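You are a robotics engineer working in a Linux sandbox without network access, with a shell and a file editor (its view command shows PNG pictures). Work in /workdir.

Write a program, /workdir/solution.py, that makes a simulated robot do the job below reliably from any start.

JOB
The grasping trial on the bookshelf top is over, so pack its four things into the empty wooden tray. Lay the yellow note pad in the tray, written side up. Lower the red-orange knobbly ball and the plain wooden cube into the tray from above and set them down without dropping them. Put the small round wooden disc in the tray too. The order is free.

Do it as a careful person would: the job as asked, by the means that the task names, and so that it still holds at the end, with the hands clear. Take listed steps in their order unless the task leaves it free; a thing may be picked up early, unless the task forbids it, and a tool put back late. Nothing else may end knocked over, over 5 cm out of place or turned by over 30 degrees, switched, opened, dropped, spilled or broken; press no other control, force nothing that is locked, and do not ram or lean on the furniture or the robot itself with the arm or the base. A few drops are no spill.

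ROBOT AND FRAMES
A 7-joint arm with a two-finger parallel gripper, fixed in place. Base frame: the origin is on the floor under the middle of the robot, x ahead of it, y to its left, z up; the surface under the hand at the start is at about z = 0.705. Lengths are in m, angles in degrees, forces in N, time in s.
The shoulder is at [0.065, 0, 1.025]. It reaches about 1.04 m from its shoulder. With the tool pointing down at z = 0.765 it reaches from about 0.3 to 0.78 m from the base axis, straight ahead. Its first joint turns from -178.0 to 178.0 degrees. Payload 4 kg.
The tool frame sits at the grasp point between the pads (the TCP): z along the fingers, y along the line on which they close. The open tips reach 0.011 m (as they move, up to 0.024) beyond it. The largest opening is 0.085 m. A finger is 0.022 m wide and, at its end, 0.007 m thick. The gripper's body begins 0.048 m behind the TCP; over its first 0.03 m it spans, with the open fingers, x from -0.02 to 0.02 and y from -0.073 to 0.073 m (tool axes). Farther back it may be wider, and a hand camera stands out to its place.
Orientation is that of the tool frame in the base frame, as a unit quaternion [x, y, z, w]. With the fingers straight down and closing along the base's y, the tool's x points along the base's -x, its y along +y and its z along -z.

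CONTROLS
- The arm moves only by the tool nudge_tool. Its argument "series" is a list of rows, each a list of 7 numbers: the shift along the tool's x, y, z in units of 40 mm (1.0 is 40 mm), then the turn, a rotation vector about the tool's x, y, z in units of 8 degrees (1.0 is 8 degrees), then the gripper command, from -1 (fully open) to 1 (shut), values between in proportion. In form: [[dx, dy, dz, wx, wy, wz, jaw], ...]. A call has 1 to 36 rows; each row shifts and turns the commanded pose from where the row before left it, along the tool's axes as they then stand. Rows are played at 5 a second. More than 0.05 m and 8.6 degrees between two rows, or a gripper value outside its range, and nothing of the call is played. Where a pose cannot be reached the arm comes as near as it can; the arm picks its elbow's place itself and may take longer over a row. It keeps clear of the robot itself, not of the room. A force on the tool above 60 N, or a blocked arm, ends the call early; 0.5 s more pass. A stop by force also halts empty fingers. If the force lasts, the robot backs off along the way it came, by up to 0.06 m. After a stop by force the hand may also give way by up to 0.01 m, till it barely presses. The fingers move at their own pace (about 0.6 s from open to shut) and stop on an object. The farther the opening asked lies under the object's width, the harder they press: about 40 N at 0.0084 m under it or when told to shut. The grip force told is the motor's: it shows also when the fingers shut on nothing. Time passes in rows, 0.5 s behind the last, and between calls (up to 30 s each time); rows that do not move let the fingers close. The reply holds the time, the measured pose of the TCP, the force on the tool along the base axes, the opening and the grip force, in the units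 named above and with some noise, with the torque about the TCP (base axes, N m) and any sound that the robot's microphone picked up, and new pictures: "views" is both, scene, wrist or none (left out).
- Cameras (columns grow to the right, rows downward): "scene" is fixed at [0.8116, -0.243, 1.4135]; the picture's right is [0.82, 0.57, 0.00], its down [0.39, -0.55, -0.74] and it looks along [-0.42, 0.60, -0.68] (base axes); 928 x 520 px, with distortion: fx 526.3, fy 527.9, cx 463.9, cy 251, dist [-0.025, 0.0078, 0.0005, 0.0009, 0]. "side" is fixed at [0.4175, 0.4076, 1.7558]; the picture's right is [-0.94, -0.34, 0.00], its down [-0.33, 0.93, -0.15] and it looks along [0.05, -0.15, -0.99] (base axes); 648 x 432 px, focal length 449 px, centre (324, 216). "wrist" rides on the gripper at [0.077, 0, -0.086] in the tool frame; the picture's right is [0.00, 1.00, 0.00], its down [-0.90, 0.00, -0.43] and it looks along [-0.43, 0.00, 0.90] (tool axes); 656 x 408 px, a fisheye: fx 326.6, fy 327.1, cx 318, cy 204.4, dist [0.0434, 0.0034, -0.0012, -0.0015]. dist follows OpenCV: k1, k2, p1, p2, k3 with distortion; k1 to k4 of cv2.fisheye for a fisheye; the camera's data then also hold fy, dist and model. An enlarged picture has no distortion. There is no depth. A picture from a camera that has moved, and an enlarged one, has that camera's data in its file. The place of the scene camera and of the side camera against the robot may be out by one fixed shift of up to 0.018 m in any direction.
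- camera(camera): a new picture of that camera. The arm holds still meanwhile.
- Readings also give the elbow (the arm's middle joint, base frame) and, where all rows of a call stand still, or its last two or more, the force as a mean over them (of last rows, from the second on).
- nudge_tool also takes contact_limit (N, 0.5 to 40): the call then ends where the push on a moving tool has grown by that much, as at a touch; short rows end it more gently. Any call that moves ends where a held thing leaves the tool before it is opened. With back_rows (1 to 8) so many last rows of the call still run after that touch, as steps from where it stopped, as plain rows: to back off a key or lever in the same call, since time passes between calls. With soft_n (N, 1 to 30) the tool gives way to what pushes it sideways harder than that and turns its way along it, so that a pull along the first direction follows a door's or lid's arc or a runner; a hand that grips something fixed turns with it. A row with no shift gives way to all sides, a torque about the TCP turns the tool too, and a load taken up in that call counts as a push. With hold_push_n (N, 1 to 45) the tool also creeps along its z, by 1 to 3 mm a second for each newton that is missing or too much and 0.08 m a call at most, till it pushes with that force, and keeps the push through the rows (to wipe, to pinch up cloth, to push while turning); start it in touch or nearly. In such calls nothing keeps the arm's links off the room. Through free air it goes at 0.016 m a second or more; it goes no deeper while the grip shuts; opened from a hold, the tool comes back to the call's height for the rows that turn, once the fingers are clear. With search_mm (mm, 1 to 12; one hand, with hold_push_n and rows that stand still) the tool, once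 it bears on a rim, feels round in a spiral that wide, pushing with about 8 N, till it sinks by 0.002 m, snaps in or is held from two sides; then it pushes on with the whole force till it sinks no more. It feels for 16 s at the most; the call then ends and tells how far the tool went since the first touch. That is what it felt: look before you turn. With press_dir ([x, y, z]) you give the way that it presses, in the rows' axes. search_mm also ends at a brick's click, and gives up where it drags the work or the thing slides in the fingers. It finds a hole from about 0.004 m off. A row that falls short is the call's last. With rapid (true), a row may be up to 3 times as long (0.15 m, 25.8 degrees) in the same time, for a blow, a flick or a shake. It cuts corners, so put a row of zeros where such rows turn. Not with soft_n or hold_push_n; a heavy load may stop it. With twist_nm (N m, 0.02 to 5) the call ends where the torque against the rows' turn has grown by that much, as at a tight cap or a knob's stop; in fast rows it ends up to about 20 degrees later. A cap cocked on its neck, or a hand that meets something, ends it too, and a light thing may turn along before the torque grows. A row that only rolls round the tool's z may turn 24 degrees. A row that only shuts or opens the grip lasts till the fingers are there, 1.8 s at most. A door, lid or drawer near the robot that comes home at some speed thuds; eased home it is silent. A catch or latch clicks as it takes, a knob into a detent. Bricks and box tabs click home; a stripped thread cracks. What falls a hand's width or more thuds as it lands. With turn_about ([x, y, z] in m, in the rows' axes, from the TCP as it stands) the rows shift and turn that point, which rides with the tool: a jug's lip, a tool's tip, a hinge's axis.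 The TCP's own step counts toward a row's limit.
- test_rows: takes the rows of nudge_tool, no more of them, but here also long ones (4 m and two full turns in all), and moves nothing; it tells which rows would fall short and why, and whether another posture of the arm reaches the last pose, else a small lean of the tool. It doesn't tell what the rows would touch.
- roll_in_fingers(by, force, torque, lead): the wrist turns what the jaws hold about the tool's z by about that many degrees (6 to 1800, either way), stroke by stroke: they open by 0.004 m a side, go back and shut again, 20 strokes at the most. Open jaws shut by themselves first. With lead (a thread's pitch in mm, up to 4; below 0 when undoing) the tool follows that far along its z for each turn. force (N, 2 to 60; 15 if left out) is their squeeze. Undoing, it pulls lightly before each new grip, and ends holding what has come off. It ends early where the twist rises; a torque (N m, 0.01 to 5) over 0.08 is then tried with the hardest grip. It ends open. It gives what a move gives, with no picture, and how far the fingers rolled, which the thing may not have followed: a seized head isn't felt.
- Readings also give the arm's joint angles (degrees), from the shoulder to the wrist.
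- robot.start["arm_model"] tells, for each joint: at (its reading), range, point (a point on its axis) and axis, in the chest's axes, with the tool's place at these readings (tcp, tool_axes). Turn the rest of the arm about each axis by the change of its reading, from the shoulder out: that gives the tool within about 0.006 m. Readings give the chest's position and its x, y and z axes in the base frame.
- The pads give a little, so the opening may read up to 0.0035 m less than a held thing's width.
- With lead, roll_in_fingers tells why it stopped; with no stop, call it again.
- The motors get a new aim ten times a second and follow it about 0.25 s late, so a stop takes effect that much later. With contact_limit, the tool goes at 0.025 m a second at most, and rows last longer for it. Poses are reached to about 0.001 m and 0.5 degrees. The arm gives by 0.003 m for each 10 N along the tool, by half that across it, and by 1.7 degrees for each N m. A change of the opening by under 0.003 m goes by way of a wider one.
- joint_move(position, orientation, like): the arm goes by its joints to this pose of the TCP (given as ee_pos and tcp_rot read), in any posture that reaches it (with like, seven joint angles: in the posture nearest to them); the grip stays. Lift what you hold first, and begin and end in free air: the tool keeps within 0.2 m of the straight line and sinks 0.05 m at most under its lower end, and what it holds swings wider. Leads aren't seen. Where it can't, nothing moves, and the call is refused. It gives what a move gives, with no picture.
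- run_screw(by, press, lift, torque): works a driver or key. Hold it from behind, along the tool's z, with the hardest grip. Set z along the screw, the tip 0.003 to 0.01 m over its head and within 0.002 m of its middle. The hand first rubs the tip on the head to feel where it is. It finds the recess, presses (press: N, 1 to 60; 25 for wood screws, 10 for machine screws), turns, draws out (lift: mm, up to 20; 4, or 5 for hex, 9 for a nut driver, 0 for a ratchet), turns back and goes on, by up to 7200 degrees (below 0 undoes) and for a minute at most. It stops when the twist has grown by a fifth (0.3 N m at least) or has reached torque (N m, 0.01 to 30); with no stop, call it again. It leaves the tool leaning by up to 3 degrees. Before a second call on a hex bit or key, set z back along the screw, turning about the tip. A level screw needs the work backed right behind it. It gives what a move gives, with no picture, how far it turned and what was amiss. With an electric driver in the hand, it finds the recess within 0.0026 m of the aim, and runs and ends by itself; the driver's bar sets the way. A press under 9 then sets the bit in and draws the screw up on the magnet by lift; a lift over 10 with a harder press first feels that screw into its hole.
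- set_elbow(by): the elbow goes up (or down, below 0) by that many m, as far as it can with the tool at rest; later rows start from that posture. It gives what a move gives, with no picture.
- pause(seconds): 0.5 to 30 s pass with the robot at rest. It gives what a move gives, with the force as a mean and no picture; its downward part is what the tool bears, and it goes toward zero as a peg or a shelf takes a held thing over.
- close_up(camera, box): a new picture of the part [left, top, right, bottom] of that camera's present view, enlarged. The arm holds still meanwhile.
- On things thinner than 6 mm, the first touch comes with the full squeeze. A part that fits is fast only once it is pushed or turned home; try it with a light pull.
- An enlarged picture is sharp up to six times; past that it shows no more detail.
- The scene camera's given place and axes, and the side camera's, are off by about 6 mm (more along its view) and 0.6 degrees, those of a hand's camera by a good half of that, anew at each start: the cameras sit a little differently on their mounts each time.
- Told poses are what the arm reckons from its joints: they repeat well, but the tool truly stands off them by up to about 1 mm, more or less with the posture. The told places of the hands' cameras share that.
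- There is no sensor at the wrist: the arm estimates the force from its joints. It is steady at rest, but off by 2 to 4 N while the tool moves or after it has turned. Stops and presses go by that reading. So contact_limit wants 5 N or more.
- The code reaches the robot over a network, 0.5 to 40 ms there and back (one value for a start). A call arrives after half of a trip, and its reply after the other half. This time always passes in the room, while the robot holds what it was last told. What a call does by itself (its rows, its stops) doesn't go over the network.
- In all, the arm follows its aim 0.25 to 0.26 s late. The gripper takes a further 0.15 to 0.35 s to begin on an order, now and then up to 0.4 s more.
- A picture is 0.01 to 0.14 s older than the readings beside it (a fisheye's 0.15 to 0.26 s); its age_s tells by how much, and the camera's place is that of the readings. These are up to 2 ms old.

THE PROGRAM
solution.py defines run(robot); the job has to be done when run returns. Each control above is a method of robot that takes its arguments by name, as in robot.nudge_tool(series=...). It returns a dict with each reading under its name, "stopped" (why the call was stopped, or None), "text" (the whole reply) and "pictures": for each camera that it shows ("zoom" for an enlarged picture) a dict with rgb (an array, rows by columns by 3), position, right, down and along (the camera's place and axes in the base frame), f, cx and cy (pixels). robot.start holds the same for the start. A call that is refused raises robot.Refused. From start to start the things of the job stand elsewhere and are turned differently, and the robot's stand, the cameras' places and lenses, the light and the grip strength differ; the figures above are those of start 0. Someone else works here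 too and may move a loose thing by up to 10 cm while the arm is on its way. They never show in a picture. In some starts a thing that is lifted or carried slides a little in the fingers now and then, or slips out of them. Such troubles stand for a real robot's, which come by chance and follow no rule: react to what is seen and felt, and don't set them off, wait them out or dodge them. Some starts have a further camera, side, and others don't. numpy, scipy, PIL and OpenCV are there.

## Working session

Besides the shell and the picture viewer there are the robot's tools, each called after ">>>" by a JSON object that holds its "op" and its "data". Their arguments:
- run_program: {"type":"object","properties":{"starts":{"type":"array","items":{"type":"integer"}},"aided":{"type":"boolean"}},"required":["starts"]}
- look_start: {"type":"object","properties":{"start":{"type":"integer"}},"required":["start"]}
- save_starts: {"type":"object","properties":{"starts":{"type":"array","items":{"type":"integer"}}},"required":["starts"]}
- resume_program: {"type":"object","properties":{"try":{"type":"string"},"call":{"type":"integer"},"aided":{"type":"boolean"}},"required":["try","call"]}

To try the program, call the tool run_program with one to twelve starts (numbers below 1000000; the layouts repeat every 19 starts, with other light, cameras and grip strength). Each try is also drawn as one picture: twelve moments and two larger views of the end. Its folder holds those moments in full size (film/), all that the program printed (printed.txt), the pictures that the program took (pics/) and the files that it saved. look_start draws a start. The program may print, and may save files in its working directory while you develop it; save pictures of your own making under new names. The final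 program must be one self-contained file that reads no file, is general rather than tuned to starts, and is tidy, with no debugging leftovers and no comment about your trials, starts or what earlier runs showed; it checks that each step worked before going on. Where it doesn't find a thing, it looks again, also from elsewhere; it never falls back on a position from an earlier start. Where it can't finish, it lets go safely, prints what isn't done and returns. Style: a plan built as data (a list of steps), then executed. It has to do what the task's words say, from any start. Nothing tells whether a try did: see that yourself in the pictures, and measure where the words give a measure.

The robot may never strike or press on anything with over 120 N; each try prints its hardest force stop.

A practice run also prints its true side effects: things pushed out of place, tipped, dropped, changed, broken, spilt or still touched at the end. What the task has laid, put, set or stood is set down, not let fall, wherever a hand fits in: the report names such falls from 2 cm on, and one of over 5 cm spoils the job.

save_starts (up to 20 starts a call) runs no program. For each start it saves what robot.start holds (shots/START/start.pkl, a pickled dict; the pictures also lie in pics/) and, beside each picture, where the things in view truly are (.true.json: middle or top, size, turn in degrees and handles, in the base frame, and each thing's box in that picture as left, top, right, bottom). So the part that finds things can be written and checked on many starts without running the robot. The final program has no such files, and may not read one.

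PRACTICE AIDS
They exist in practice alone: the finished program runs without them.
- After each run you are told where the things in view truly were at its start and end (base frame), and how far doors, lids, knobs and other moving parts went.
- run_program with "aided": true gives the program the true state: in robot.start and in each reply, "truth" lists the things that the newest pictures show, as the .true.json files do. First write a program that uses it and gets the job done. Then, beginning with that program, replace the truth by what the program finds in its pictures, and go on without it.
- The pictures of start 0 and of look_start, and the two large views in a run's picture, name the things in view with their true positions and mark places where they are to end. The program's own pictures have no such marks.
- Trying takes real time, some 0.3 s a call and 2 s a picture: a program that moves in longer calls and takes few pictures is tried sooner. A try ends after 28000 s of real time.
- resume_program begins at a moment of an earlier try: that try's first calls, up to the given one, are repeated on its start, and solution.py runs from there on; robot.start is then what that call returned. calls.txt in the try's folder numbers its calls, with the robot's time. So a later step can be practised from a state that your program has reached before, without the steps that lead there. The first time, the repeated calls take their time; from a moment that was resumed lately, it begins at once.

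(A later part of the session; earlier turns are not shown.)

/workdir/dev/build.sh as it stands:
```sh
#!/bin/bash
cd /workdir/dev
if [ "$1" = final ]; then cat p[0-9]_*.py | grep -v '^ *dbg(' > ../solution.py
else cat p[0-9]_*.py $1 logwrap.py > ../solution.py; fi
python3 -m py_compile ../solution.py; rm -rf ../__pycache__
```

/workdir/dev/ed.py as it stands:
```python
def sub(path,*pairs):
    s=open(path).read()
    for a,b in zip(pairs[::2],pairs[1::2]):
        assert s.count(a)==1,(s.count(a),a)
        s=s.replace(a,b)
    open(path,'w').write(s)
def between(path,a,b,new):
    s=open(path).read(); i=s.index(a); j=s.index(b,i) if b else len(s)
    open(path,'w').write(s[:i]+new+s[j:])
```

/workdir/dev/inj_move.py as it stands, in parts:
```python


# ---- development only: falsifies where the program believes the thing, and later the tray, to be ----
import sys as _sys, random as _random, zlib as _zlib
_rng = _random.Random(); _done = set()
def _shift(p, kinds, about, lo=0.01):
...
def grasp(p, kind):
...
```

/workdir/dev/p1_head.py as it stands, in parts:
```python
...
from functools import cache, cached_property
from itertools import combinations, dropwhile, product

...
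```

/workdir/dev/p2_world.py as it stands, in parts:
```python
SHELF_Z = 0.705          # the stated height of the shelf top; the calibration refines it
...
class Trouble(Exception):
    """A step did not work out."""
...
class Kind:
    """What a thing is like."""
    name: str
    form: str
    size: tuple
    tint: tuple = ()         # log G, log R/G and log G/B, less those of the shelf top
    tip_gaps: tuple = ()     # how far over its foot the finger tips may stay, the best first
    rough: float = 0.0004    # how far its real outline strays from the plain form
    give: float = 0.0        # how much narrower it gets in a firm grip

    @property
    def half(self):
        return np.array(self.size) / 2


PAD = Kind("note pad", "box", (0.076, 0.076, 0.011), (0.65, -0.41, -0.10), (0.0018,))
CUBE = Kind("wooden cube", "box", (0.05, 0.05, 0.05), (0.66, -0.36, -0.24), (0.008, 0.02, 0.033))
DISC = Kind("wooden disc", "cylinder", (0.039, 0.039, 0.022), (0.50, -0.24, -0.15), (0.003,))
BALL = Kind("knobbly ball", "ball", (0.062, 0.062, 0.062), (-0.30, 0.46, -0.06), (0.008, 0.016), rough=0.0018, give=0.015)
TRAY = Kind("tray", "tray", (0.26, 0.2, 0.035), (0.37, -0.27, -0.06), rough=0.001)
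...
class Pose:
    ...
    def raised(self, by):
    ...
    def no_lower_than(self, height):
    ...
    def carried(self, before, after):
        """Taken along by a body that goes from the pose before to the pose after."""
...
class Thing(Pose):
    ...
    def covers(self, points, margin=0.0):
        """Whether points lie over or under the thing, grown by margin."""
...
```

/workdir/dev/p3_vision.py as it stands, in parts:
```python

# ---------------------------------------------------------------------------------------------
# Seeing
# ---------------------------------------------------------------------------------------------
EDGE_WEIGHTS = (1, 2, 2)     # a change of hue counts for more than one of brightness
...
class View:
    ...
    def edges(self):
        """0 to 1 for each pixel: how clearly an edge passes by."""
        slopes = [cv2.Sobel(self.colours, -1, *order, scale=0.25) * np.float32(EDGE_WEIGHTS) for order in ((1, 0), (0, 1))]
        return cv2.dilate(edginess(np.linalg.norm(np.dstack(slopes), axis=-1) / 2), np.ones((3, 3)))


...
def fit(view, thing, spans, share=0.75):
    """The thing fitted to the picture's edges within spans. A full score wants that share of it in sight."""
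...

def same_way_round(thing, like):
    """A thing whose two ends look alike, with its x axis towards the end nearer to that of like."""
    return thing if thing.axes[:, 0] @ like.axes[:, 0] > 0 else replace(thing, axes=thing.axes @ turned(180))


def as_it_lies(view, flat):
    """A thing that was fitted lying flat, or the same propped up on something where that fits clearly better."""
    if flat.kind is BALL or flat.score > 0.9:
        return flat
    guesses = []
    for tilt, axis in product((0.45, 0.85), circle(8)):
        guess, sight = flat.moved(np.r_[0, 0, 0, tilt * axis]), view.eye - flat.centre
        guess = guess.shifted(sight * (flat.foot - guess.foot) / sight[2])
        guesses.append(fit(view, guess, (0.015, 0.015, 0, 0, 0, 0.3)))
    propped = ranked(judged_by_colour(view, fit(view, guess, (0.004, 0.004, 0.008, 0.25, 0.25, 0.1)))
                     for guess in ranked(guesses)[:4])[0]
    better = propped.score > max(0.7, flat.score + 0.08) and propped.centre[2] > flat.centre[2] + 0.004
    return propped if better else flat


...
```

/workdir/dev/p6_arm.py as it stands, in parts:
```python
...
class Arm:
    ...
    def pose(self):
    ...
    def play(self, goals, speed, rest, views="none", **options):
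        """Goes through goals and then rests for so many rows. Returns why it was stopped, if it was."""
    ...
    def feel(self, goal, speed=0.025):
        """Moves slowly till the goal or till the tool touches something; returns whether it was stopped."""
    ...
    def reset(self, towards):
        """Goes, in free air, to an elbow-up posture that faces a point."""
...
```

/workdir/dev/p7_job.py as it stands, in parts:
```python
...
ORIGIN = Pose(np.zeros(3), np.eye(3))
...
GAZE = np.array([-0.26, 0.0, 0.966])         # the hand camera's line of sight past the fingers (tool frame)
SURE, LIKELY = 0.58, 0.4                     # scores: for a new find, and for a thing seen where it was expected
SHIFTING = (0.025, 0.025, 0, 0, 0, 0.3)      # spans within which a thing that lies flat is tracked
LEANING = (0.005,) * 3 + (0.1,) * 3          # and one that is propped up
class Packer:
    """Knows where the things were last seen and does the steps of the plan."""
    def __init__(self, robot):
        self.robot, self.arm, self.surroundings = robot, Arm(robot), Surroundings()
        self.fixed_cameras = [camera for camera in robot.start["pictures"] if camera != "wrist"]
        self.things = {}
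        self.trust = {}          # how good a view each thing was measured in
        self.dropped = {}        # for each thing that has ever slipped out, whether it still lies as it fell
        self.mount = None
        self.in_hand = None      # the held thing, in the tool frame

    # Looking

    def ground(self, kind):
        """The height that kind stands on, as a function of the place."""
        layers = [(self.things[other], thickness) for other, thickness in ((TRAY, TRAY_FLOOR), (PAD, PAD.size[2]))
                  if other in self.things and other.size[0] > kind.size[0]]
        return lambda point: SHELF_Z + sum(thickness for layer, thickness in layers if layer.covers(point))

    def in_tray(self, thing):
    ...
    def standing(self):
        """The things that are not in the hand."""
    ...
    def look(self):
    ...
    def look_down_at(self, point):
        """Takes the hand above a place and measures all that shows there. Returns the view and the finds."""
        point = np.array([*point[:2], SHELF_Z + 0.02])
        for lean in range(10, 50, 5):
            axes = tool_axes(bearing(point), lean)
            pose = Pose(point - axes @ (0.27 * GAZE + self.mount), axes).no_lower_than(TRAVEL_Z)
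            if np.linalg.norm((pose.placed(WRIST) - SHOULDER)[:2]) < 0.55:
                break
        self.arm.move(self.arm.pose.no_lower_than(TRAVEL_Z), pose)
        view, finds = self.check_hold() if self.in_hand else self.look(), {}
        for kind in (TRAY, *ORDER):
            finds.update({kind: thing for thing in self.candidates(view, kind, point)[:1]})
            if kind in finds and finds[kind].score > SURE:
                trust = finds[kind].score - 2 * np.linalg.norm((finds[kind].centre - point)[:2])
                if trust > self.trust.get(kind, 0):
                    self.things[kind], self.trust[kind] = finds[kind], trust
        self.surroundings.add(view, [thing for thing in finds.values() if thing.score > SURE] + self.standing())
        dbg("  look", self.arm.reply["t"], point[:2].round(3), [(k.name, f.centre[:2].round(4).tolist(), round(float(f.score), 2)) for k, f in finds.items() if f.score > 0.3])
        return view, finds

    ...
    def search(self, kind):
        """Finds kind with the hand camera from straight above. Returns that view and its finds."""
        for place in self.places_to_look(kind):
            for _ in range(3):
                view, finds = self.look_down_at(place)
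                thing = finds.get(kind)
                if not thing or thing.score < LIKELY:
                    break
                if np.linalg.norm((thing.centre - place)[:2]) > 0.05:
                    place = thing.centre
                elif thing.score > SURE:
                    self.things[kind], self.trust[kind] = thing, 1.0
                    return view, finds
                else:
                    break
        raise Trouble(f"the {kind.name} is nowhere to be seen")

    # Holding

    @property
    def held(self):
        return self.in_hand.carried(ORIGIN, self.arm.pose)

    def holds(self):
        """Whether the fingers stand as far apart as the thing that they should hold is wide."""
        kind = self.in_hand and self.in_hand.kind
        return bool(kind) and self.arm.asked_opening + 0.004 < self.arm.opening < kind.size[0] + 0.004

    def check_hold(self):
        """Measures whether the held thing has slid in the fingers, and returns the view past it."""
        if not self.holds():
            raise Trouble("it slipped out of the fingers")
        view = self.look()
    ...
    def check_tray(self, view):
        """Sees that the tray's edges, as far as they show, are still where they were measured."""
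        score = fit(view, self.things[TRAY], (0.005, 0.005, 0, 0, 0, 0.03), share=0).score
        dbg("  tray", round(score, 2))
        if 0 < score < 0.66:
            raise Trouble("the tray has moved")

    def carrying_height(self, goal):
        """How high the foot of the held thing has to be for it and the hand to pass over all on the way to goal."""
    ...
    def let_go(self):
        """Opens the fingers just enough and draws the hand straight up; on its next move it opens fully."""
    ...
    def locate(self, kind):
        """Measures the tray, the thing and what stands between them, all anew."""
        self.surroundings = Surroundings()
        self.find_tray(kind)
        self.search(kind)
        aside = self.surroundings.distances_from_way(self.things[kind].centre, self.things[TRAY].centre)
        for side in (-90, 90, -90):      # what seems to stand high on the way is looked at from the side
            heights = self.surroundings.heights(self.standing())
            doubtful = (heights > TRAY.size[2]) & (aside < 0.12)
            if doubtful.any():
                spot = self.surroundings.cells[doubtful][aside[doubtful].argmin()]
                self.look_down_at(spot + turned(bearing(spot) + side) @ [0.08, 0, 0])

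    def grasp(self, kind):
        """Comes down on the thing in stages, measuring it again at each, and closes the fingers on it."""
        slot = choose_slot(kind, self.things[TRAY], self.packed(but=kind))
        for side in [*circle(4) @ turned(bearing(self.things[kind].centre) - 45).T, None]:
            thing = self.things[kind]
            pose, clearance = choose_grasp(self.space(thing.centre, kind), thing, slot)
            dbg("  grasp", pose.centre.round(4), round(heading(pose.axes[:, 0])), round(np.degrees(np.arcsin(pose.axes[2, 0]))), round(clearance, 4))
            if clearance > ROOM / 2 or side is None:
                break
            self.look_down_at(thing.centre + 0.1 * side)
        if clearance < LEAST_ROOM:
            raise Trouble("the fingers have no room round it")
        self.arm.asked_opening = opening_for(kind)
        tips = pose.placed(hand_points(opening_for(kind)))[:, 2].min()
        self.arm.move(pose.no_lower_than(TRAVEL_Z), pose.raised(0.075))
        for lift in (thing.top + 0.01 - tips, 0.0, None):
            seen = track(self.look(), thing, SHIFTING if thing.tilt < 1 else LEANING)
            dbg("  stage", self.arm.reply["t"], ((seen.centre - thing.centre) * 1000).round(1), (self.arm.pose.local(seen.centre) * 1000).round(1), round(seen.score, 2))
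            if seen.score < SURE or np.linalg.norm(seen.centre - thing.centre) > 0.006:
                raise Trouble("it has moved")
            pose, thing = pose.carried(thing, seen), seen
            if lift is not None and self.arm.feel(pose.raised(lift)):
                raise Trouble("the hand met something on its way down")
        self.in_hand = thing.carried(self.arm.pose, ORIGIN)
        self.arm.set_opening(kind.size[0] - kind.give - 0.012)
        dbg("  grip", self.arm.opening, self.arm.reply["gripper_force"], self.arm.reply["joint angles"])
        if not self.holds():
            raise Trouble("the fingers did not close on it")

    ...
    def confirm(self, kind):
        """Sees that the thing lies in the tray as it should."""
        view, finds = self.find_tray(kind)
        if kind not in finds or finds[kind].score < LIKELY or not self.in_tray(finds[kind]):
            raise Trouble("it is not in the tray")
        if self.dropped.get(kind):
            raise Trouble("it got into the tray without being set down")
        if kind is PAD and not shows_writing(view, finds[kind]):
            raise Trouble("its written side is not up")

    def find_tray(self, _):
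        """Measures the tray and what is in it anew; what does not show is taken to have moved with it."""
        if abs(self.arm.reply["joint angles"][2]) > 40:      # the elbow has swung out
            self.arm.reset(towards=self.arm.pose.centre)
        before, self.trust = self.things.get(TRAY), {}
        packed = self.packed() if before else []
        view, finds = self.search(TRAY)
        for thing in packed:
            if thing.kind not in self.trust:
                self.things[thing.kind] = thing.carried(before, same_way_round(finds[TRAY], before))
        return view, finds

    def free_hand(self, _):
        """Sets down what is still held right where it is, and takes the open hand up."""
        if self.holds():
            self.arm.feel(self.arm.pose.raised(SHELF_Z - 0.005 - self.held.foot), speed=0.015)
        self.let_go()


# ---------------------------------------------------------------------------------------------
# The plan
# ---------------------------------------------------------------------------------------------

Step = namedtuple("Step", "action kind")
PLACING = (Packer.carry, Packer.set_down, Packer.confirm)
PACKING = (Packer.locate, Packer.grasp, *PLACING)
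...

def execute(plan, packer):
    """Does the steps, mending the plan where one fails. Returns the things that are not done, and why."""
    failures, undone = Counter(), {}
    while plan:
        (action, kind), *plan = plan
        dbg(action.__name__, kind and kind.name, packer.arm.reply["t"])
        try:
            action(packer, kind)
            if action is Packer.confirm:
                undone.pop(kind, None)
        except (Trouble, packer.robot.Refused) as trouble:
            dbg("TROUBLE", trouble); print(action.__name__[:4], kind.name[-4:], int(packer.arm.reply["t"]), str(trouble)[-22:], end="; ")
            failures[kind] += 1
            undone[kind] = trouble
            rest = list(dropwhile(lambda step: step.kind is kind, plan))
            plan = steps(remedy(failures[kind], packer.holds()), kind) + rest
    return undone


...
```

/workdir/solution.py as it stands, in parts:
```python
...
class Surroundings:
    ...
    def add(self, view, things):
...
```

```bash
cd /workdir/dev && python3 - <<'E'
from ed import *
between('p3_vision.py','def same_way_round','def as_it_lies','')
sub('p2_world.py','''    give: float = 0.0        # how much narrower it gets in a firm grip
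''','''    give: float = 0.0        # how much narrower it gets in a firm grip
    sure: float = 0.58       # the score that nothing else on the shelf gets when it is taken for this
''','''(0.65, -0.41, -0.10), (0.0018,))''','''(0.65, -0.41, -0.10), (0.0018,), sure=0.7)''',
'''BALL = Kind("knobbly ball", "ball", (0.062, 0.062, 0.062), (-0.30, 0.46, -0.06), (0.008, 0.016), rough=0.0018, give=0.015)''',
'''BALL = Kind("knobbly ball", "ball", (0.062,) * 3, (-0.30, 0.46, -0.06), (0.008, 0.016), rough=0.0018, give=0.015)''',
'''    @property
    def is_round(self):''','''    @property
    def is_sure(self):
        return self.score > self.kind.sure

    @property
    def is_round(self):''')
sub('p1_head.py','dropwhile, product','dropwhile, product, takewhile')
sub('p7_job.py','''SURE, LIKELY = 0.58, 0.4                     # scores: for a new find, and for a thing seen where it was expected
''','''LIKELY, TRACKED = 0.4, 0.55                  # scores: worth a closer look, and still where it was measured
''','''        self.in_hand = None      # the held thing, in the tool frame
''','''        self.in_hand = None      # the held thing, in the tool frame
        self.taken_at = None     # the tool's pose when it took hold
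''','''        """The height that kind stands on, as a function of the place."""
''','''        """The height that kind stands on, as a function of the place: the shelf, the tray or the pad in the tray."""
''','''        return lambda point: SHELF_Z + sum(thickness for layer, thickness in layers if layer.covers(point))
''','''
        def height(point):
            return SHELF_Z + sum(thickness for _, thickness in takewhile(lambda layer: layer[0].covers(point), layers))

        return height
''','''        view, finds = self.check_hold() if self.in_hand else self.look(), {}
''','''        view, finds = self.look(), {}
''','''finds[kind].score > SURE:''','''finds[kind].is_sure:''','''if thing.score > SURE] + self.standing())''','''if thing.is_sure] + self.standing())''',
'''elif thing.score > SURE:''','''elif thing.is_sure:''','''seen.score < SURE or''','''seen.score < TRACKED or''',
'''        raise Trouble(f"the {kind.name} is nowhere to be seen")
''','''        raise Trouble(f"the {kind.name} is nowhere to be seen")

    def measure_tray(self):
        """Measures the tray and what is in it anew."""
        if abs(self.arm.reply["joint angles"][2]) > 40:      # the elbow has swung out
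            self.arm.reset(towards=self.arm.pose.centre)
        self.trust = {}
        return self.search(TRAY)
''','''        score = fit(view, self.things[TRAY], (0.005, 0.005, 0, 0, 0, 0.03), share=0).score
        dbg("  tray", round(score, 2))
        if 0 < score < 0.66:
''','''        here, nearby = (fit(view, self.things[TRAY], (span, span, 0, 0, 0, 6 * span), share=0).score
                        for span in (0.005, 0.025))
        dbg("  tray", round(nearby - here, 2), round(here, 2))
        if 0 < here < max(TRACKED, nearby - 0.15):
''','''        self.find_tray(kind)
        self.search(kind)''','''        self.measure_tray()
        self.search(kind)''','''view, finds = self.find_tray(kind)''','''view, finds = self.measure_tray()''',
'''        self.in_hand = thing.carried(self.arm.pose, ORIGIN)
''','''        self.in_hand, self.taken_at = thing.carried(self.arm.pose, ORIGIN), self.arm.pose
''')
between('p7_job.py','    def find_tray','# -------------------------------------------------------------------------------------'+'--------\n# The plan','''    def free_hand(self, _):
        """Puts what is still held back where it was taken from, and takes the open hand up."""
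        if self.holds() and np.linalg.norm((self.arm.pose.centre - self.taken_at.centre)[:2]) > 0.005:
            lifted = self.arm.pose.raised(self.carrying_height(self.taken_at.centre) + 0.03 - self.held.foot)
            self.arm.play([lifted, self.taken_at.no_lower_than(lifted.centre[2])], speed=0.1, rest=2)
        if self.holds():
            self.arm.feel(self.arm.pose.raised(SHELF_Z - 0.01 - self.held.foot), speed=0.015)
        self.let_go()


''')
between('p7_job.py','PLACING = ','def execute','''PACKING = (Packer.locate, Packer.grasp, Packer.carry, Packer.set_down, Packer.confirm)
ROUNDS, TRIES_A_ROUND = 3, 4


def steps(actions, *kinds):
    return [Step(action, kind) for kind in kinds for action in actions]


def remedy(failures):
    """The actions that follow when steps for one thing have failed so many times in a round."""
    if failures < TRIES_A_ROUND:
        return [Packer.free_hand, *PACKING]
    return [Packer.free_hand] if failures == TRIES_A_ROUND else []


''')
sub('p7_job.py','remedy(failures[kind], packer.holds())','remedy(failures[kind])')
E
cat ed.py; grep -n "SURE\|find_tray" p*.py; tail -75 p7_job.py | head -40
sed -i 's/^PLACING = (carry.*/PACKING = (Packer.locate, grasp, carry, *PACKING[3:])/' inj_move.py; grep -n "PLACING\|PACKING" inj_*.py; ./build.sh inj_move.py
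```

```text
def sub(path,*pairs):
    s=open(path).read()
    for a,b in zip(pairs[::2],pairs[1::2]):
        assert s.count(a)==1,(s.count(a),a)
        s=s.replace(a,b)
    open(path,'w').write(s)
def between(path,a,b,new):
    s=open(path).read(); i=s.index(a); j=s.index(b,i) if b else len(s)
    open(path,'w').write(s[:i]+new+s[j:])
        touched = touched or self.arm.feel(self.arm.pose.raised(floor - 0.01 - self.held.foot), speed=0.01)
        dbg("  down", touched, round(self.held.foot - floor, 4), (self.arm.pose.centre - place.centre).round(4))
        if not (touched and self.holds() and self.held.foot < floor + 0.015):
            raise Trouble("it did not come down on the tray's floor")
        self.let_go()

    def confirm(self, kind):
        """Sees that the thing lies in the tray as it should."""
        view, finds = self.measure_tray()
        if kind not in finds or finds[kind].score < LIKELY or not self.in_tray(finds[kind]):
            raise Trouble("it is not in the tray")
        if self.dropped.get(kind):
            raise Trouble("it got into the tray without being set down")
        if kind is PAD and not shows_writing(view, finds[kind]):
            raise Trouble("its written side is not up")

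    def free_hand(self, _):
        """Puts what is still held back where it was taken from, and takes the open hand up."""
        if self.holds() and np.linalg.norm((self.arm.pose.centre - self.taken_at.centre)[:2]) > 0.005:
            lifted = self.arm.pose.raised(self.carrying_height(self.taken_at.centre) + 0.03 - self.held.foot)
            self.arm.play([lifted, self.taken_at.no_lower_than(lifted.centre[2])], speed=0.1, rest=2)
        if self.holds():
            self.arm.feel(self.arm.pose.raised(SHELF_Z - 0.01 - self.held.foot), speed=0.015)
        self.let_go()


# ---------------------------------------------------------------------------------------------
# The plan
# ---------------------------------------------------------------------------------------------

Step = namedtuple("Step", "action kind")
PACKING = (Packer.locate, Packer.grasp, Packer.carry, Packer.set_down, Packer.confirm)
ROUNDS, TRIES_A_ROUND = 3, 4


def steps(actions, *kinds):
    return [Step(action, kind) for kind in kinds for action in actions]


def remedy(failures):
inj_move.py:20:PACKING = (Packer.locate, grasp, carry, *PACKING[3:])
```

>>> {"op": "run_program", "data": {"starts": [216,217,218,220], "aided": true}}

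```text
start 216: the program ran to its end; ended at 426 s after 239 calls; force stops 0; side effects: none; picture: runs/019_start216/film.png
truly, at the start (base frame, m): note pad middle [0.588, -0.003, 0.71], turned 173.0 degrees; block tray top [0.433, 0.556, 0.71], turned 118.0 degrees; knobbly ball middle [0.242, 0.425, 0.736]; wooden cube middle [0.328, 0.265, 0.73], turned 144.0 degrees; wooden disc middle [0.54, 0.359, 0.716], turned -89.0 degrees; block tray middle [0.433, 0.556, 0.722], turned 118.0 degrees; barrel plug middle [0.643, 0.066, 0.71], turned -94.0 degrees; joystick middle [0.73, -0.11, 0.793], turned to -0.0 degrees (shut -20.0, open 20.0); axis sketch middle [0.481, 0.124, 0.705], its own corners [[0.394, 0.137, 0.705], [0.496, 0.038, 0.705], [0.567, 0.111, 0.705], [0.466, 0.21, 0.705]], 100% lying open; adapter lead middle [0.647, 0.137, 0.71]; controller power button middle [0.757, -0.038, 0.751], slid to -0.0 (shut 0.0, open 0.002); controller auto button middle [0.773, -0.05, 0.751], slid to -0.0 (shut 0.0, open 0.002); joystick controller middle [0.753, -0.077, 0.734], turned -36.0 degrees; controller zero button middle [0.789, -0.062, 0.751], slid to -0.0 (shut 0.0, open 0.002); power supply box middle [0.765, 0.186, 0.731], turned -33.0 degrees; power adapter middle [0.661, 0.261, 0.716], turned -19.0 degrees
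truly, at the end (base frame, m): note pad middle [0.419, 0.486, 0.716], turned -152.0 degrees; block tray top [0.433, 0.556, 0.71], turned 118.0 degrees; knobbly ball middle [0.439, 0.627, 0.742]; wooden cube middle [0.5, 0.529, 0.736], turned 118.0 degrees; wooden disc middle [0.366, 0.587, 0.722], turned -61.0 degrees; block tray middle [0.433, 0.556, 0.722], turned 118.0 degrees; book middle [0.276, 0.388, 0.573], turned -45.0 degrees; board marker middle [0.502, 0.683, 1.217], turned 45.0 degrees; marker cap middle [0.46, 0.725, 1.217], turned 45.0 degrees; board marker middle [0.633, 0.569, 1.217], turned -135.0 degrees; marker cap middle [0.637, 0.532, 1.217], turned 45.0 degrees; power adapter middle [0.661, 0.261, 0.716], turned -19.0 degrees; book middle [0.273, 0.385, 0.533], turned -45.0 degrees; marker cap middle [0.669, 0.533, 1.217], turned -135.0 degrees; power adapter cord middle [0.691, 0.478, 0.584]; book middle [0.271, 0.381, 0.505], turned -44.0 degrees
truly, parts that move: joystick turns from -20 (shut) to 20 (open) degrees: -0 at the start, -0 to -0 on the way, -0 at the end; controller power button slides from 0 (shut) to 2 (open) mm: -0 at the start, -0 to -0 on the way, -0 at the end; controller auto button slides from 0 (shut) to 2 (open) mm: -0 at the start, -0 to -0 on the way, -0 at the end; controller zero button slides from 0 (shut) to 2 (open) mm: -0 at the start, -0 to -0 on the way, -0 at the end; supply power button slides from 0 (shut) to 2 (open) mm: -0 at the start, -0 to -0 on the way, -0 at the end
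gras  pad 31 it has moved; set_  pad 74 the tray has moved; gras disc 154 it has moved; set_ disc 179 the tray has moved; gras cube 245 it has moved; set_ cube 273 the tray has moved; gras ball 342 it has moved; set_ ball 365 the tray has moved; All four things are in the tray.
cpu 80.9

start 217: the program ran to its end; ended at 456 s after 258 calls; force stops 0; side effects: none; picture: runs/019_start217/film.png
truly, at the start (base frame, m): note pad middle [0.549, 0.099, 0.71], turned -43.0 degrees; block tray top [0.408, 0.637, 0.71], turned 58.0 degrees; knobbly ball middle [0.242, 0.495, 0.736]; wooden cube middle [0.289, 0.395, 0.73], turned 46.0 degrees; wooden disc middle [0.586, 0.408, 0.716], turned -133.0 degrees; block tray middle [0.408, 0.637, 0.722], turned 58.0 degrees; axis sketch middle [0.481, 0.195, 0.705], its own corners [[0.394, 0.207, 0.705], [0.496, 0.109, 0.705], [0.567, 0.182, 0.705], [0.466, 0.281, 0.705]], 100% lying open
truly, at the end (base frame, m): note pad middle [0.417, 0.565, 0.716], turned -122.0 degrees; block tray top [0.408, 0.637, 0.71], turned 58.0 degrees; knobbly ball middle [0.396, 0.681, 0.742]; wooden cube middle [0.466, 0.668, 0.736], turned 57.0 degrees; wooden disc middle [0.341, 0.614, 0.722], turned -60.0 degrees; block tray middle [0.408, 0.637, 0.722], turned 58.0 degrees; square peg middle [0.1, 0.68, 0.742], turned -55.0 degrees; square peg middle [0.022, 0.716, 0.742], turned -25.0 degrees; power adapter middle [0.661, 0.331, 0.716], turned -19.0 degrees; board marker middle [0.502, 0.754, 1.217], turned 45.0 degrees; marker cap middle [0.46, 0.795, 1.217], turned 45.0 degrees; axis sketch middle [0.481, 0.195, 0.705], its own corners [[0.394, 0.207, 0.705], [0.496, 0.109, 0.705], [0.567, 0.182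, 0.705], [0.466, 0.281, 0.705]], 100% lying open; marker cap middle [0.637, 0.602, 1.217], turned 45.0 degrees; board marker middle [0.633, 0.64, 1.217], turned -135.0 degrees; power adapter cord middle [0.691, 0.549, 0.584]
truly, parts that move: joystick turns from -20 (shut) to 20 (open) degrees: -0 at the start, -0 to -0 on the way, -0 at the end; controller power button slides from 0 (shut) to 2 (open) mm: -0 at the start, -0 to -0 on the way, -0 at the end; controller auto button slides from 0 (shut) to 2 (open) mm: -0 at the start, -0 to -0 on the way, -0 at the end; controller zero button slides from 0 (shut) to 2 (open) mm: -0 at the start, -0 to -0 on the way, -0 at the end; supply power button slides from 0 (shut) to 2 (open) mm: -0 at the start, -0 to -0 on the way, -0 at the end
gras  pad 31 it has moved; set_  pad 71 the tray has moved; gras disc 160 it has moved; set_ disc 196 the tray has moved; gras cube 271 it has moved; set_ cube 302 the tray has moved; gras ball 372 it has moved; set_ ball 395 the tray has moved; All four things are in the tray.
cpu 92.3

start 218: the program ran to its end; ended at 473 s after 269 calls; force stops 0; side effects: none; picture: runs/019_start218/film.png
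truly, at the start (base frame, m): note pad middle [0.623, 0.026, 0.71], turned -52.0 degrees; block tray top [0.488, 0.588, 0.71], turned 136.0 degrees; knobbly ball middle [0.277, 0.46, 0.736]; wooden cube middle [0.561, 0.336, 0.73], turned -70.0 degrees; wooden disc middle [0.261, 0.349, 0.716], turned 91.0 degrees; block tray middle [0.488, 0.588, 0.722], turned 136.0 degrees; square peg middle [0.099, 0.593, 0.742], turned -25.0 degrees; square peg middle [0.177, 0.558, 0.742], turned -55.0 degrees; peg board middle [-0.035, 0.699, 0.722], turned -45.0 degrees; square peg middle [-0.074, 0.738, 0.75], turned -45.0 degrees
truly, at the end (base frame, m): note pad middle [0.498, 0.526, 0.716], turned -44.0 degrees; block tray top [0.488, 0.588, 0.71], turned 136.0 degrees; knobbly ball middle [0.475, 0.654, 0.742]; wooden cube middle [0.562, 0.581, 0.736], turned -44.0 degrees; wooden disc middle [0.418, 0.595, 0.722], turned 92.0 degrees; block tray middle [0.488, 0.588, 0.722], turned 136.0 degrees; square peg middle [0.177, 0.558, 0.742], turned -55.0 degrees; square peg middle [0.099, 0.593, 0.742], turned -25.0 degrees; power adapter middle [0.696, 0.296, 0.716], turned -19.0 degrees; board marker middle [0.537, 0.719, 1.217], turned 45.0 degrees; axis sketch middle [0.516, 0.159, 0.705], its own corners [[0.43, 0.172, 0.705], [0.531, 0.073, 0.705], [0.602, 0.147, 0.705], [0.501, 0.245, 0.705]], 100% lying open; power adapter cord middle [0.727, 0.513, 0.584]; board marker middle [0.668, 0.604, 1.217], turned -135.0 degrees; marker cap middle [0.496, 0.76, 1.217], turned 45.0 degrees; power adapter plug middle [0.721, 0.605, 0.56], turned -45.0 degrees
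truly, parts that move: joystick turns from -20 (shut) to 20 (open) degrees: -0 at the start, -0 to -0 on the way, -0 at the end; controller power button slides from 0 (shut) to 2 (open) mm: -0 at the start, -0 to -0 on the way, -0 at the end; controller auto button slides from 0 (shut) to 2 (open) mm: -0 at the start, -0 to -0 on the way, -0 at the end; controller zero button slides from 0 (shut) to 2 (open) mm: -0 at the start, -0 to -0 on the way, -0 at the end; supply power button slides from 0 (shut) to 2 (open) mm: -0 at the start, -0 to -0 on the way, -0 at the end
gras  pad 28 it has moved; set_  pad 69 the tray has moved; gras disc 157 it has moved; set_ disc 187 the tray has moved; gras cube 267 it has moved; set_ cube 303 the tray has moved; gras ball 381 it has moved; set_ ball 408 the tray has moved; All four things are in the tray.
cpu 98.3

start 220: the program ran to its end; ended at 427 s after 247 calls; force stops 0; side effects: none; picture: runs/019_start220/film.png
truly, at the start (base frame, m): note pad middle [0.652, 0.079, 0.71], turned -162.0 degrees; block tray top [0.473, 0.591, 0.71], turned -141.0 degrees; knobbly ball middle [0.313, 0.495, 0.736]; wooden cube middle [0.383, 0.395, 0.73], turned 170.0 degrees; wooden disc middle [0.59, 0.328, 0.716], turned 121.0 degrees; block tray middle [0.473, 0.591, 0.722], turned -141.0 degrees; square peg middle [0.186, 0.696, 0.742], turned -55.0 degrees
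truly, at the end (base frame, m): note pad middle [0.457, 0.522, 0.716], turned -51.0 degrees; block tray top [0.473, 0.591, 0.71], turned -141.0 degrees; knobbly ball middle [0.46, 0.647, 0.742]; wooden cube middle [0.539, 0.602, 0.736], turned 129.0 degrees; wooden disc middle [0.401, 0.592, 0.722], turned 175.0 degrees; block tray middle [0.473, 0.591, 0.722], turned -141.0 degrees; book middle [0.354, 0.464, 0.6], turned -45.0 degrees; square peg middle [0.186, 0.696, 0.742], turned -55.0 degrees; book middle [0.347, 0.459, 0.573], turned -45.0 degrees; book middle [0.35, 0.46, 0.556], turned -44.0 degrees; book middle [0.343, 0.456, 0.533], turned -45.0 degrees; power adapter middle [0.731, 0.331, 0.716], turned -19.0 degrees; axis sketch middle [0.551, 0.195, 0.705], its own corners [[0.465, 0.207, 0.705], [0.566, 0.109, 0.705], [0.638, 0.182, 0.705], [0.536, 0.281, 0.705]], 100% lying open; book middle [0.341, 0.452, 0.505], turned -44.0 degrees; square peg middle [0.109, 0.731, 0.742], turned -25.0 degrees; book middle [0.554, 0.264, 0.588], turned -40.0 degrees
truly, parts that move: joystick turns from -20 (shut) to 20 (open) degrees: -0 at the start, -0 to -0 on the way, -0 at the end; controller power button slides from 0 (shut) to 2 (open) mm: -0 at the start, -0 to -0 on the way, -0 at the end; supply power button slides from 0 (shut) to 2 (open) mm: -0 at the start, -0 to -0 on the way, -0 at the end; controller auto button slides from 0 (shut) to 2 (open) mm: -0 at the start, -0 to -0 on the way, -0 at the end; controller zero button slides from 0 (shut) to 2 (open) mm: -0 at the start, -0 to -0 on the way, -0 at the end
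gras  pad 28 it has moved; set_  pad 67 the tray has moved; gras disc 153 it has moved; set_ disc 187 the tray has moved; gras cube 258 it has moved; set_ cube 282 the tray has moved; gras ball 341 it has moved; set_ ball 364 the tray has moved; All four things are in the tray.
cpu 82.3
```

```bash
cd /workdir/dev && python3 - <<'E'
from ed import *
between('p7_job.py','            dbg("TROUBLE"','            failures[kind] += 1','''            dbg("TROUBLE", trouble)
            print(f"Trouble with the {kind.name}: {trouble}.")
''')
E
./build.sh final; cd ..; awk 'length>120{print FILENAME":"FNR": "length}' solution.py; python3 -m pyflakes solution.py 2>&1 | head; python3 - <<'E'
import ast,re,collections
src=open('/workdir/solution.py').read(); t=ast.parse(src)
words=collections.Counter(re.findall(r'\w+',src))
names=set()
for n in ast.walk(t):
    if isinstance(n,(ast.FunctionDef,ast.ClassDef)): names.add(n.name)
    if isinstance(n,ast.alias): names.add(n.asname or n.name)
    if isinstance(n,ast.Attribute) and isinstance(n.ctx,ast.Store): names.add(n.attr)
    if isinstance(n,ast.Name) and isinstance(n.ctx,ast.Store): names.add(n.id)
print('once',[n for n in names if words[n]<2])
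for f in ast.walk(t):
    if isinstance(f,ast.FunctionDef):
        st={n.id for n in ast.walk(f) if isinstance(n,ast.Name) and isinstance(n.ctx,ast.Store)}|{a.arg for a in f.args.args}
        ld={n.id for n in ast.walk(f) if isinstance(n,ast.Name) and isinstance(n.ctx,ast.Load)}
        if st-ld-{'_','self'}: print(f.name,st-ld)
print(len(src.split('\n')), re.findall(r'.*(?:dbg|open\(|truth|pickle).*',src))
E
grep -n -i "start" solution.py | grep -E '#|"""' 
```

```text
solution.py:370: 123
python3.13: No module named pyflakes
once ['run']
1123 []
735:        """Poses a row apart from start to goal; the hand turns the way round that its last joint allows."""
```

```bash
cd /workdir/dev && python3 - <<'E'
from ed import *
sub('p3_vision.py','''        slopes = [cv2.Sobel(self.colours, -1, *order, scale=0.25) * np.float32(EDGE_WEIGHTS) for order in ((1, 0), (0, 1))]
''','''        weighted = self.colours * np.float32(EDGE_WEIGHTS)
        slopes = [cv2.Sobel(weighted, -1, *order, scale=0.25) for order in ((1, 0), (0, 1))]
''')
E
./build.sh; python3 -c "
print([ (s,s%19) for s in range(4000,4019)])"
```

```text
[(4000, 10), (4001, 11), (4002, 12), (4003, 13), (4004, 14), (4005, 15), (4006, 16), (4007, 17), (4008, 18), (4009, 0), (4010, 1), (4011, 2), (4012, 3), (4013, 4), (4014, 5), (4015, 6), (4016, 7), (4017, 8), (4018, 9)]
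```

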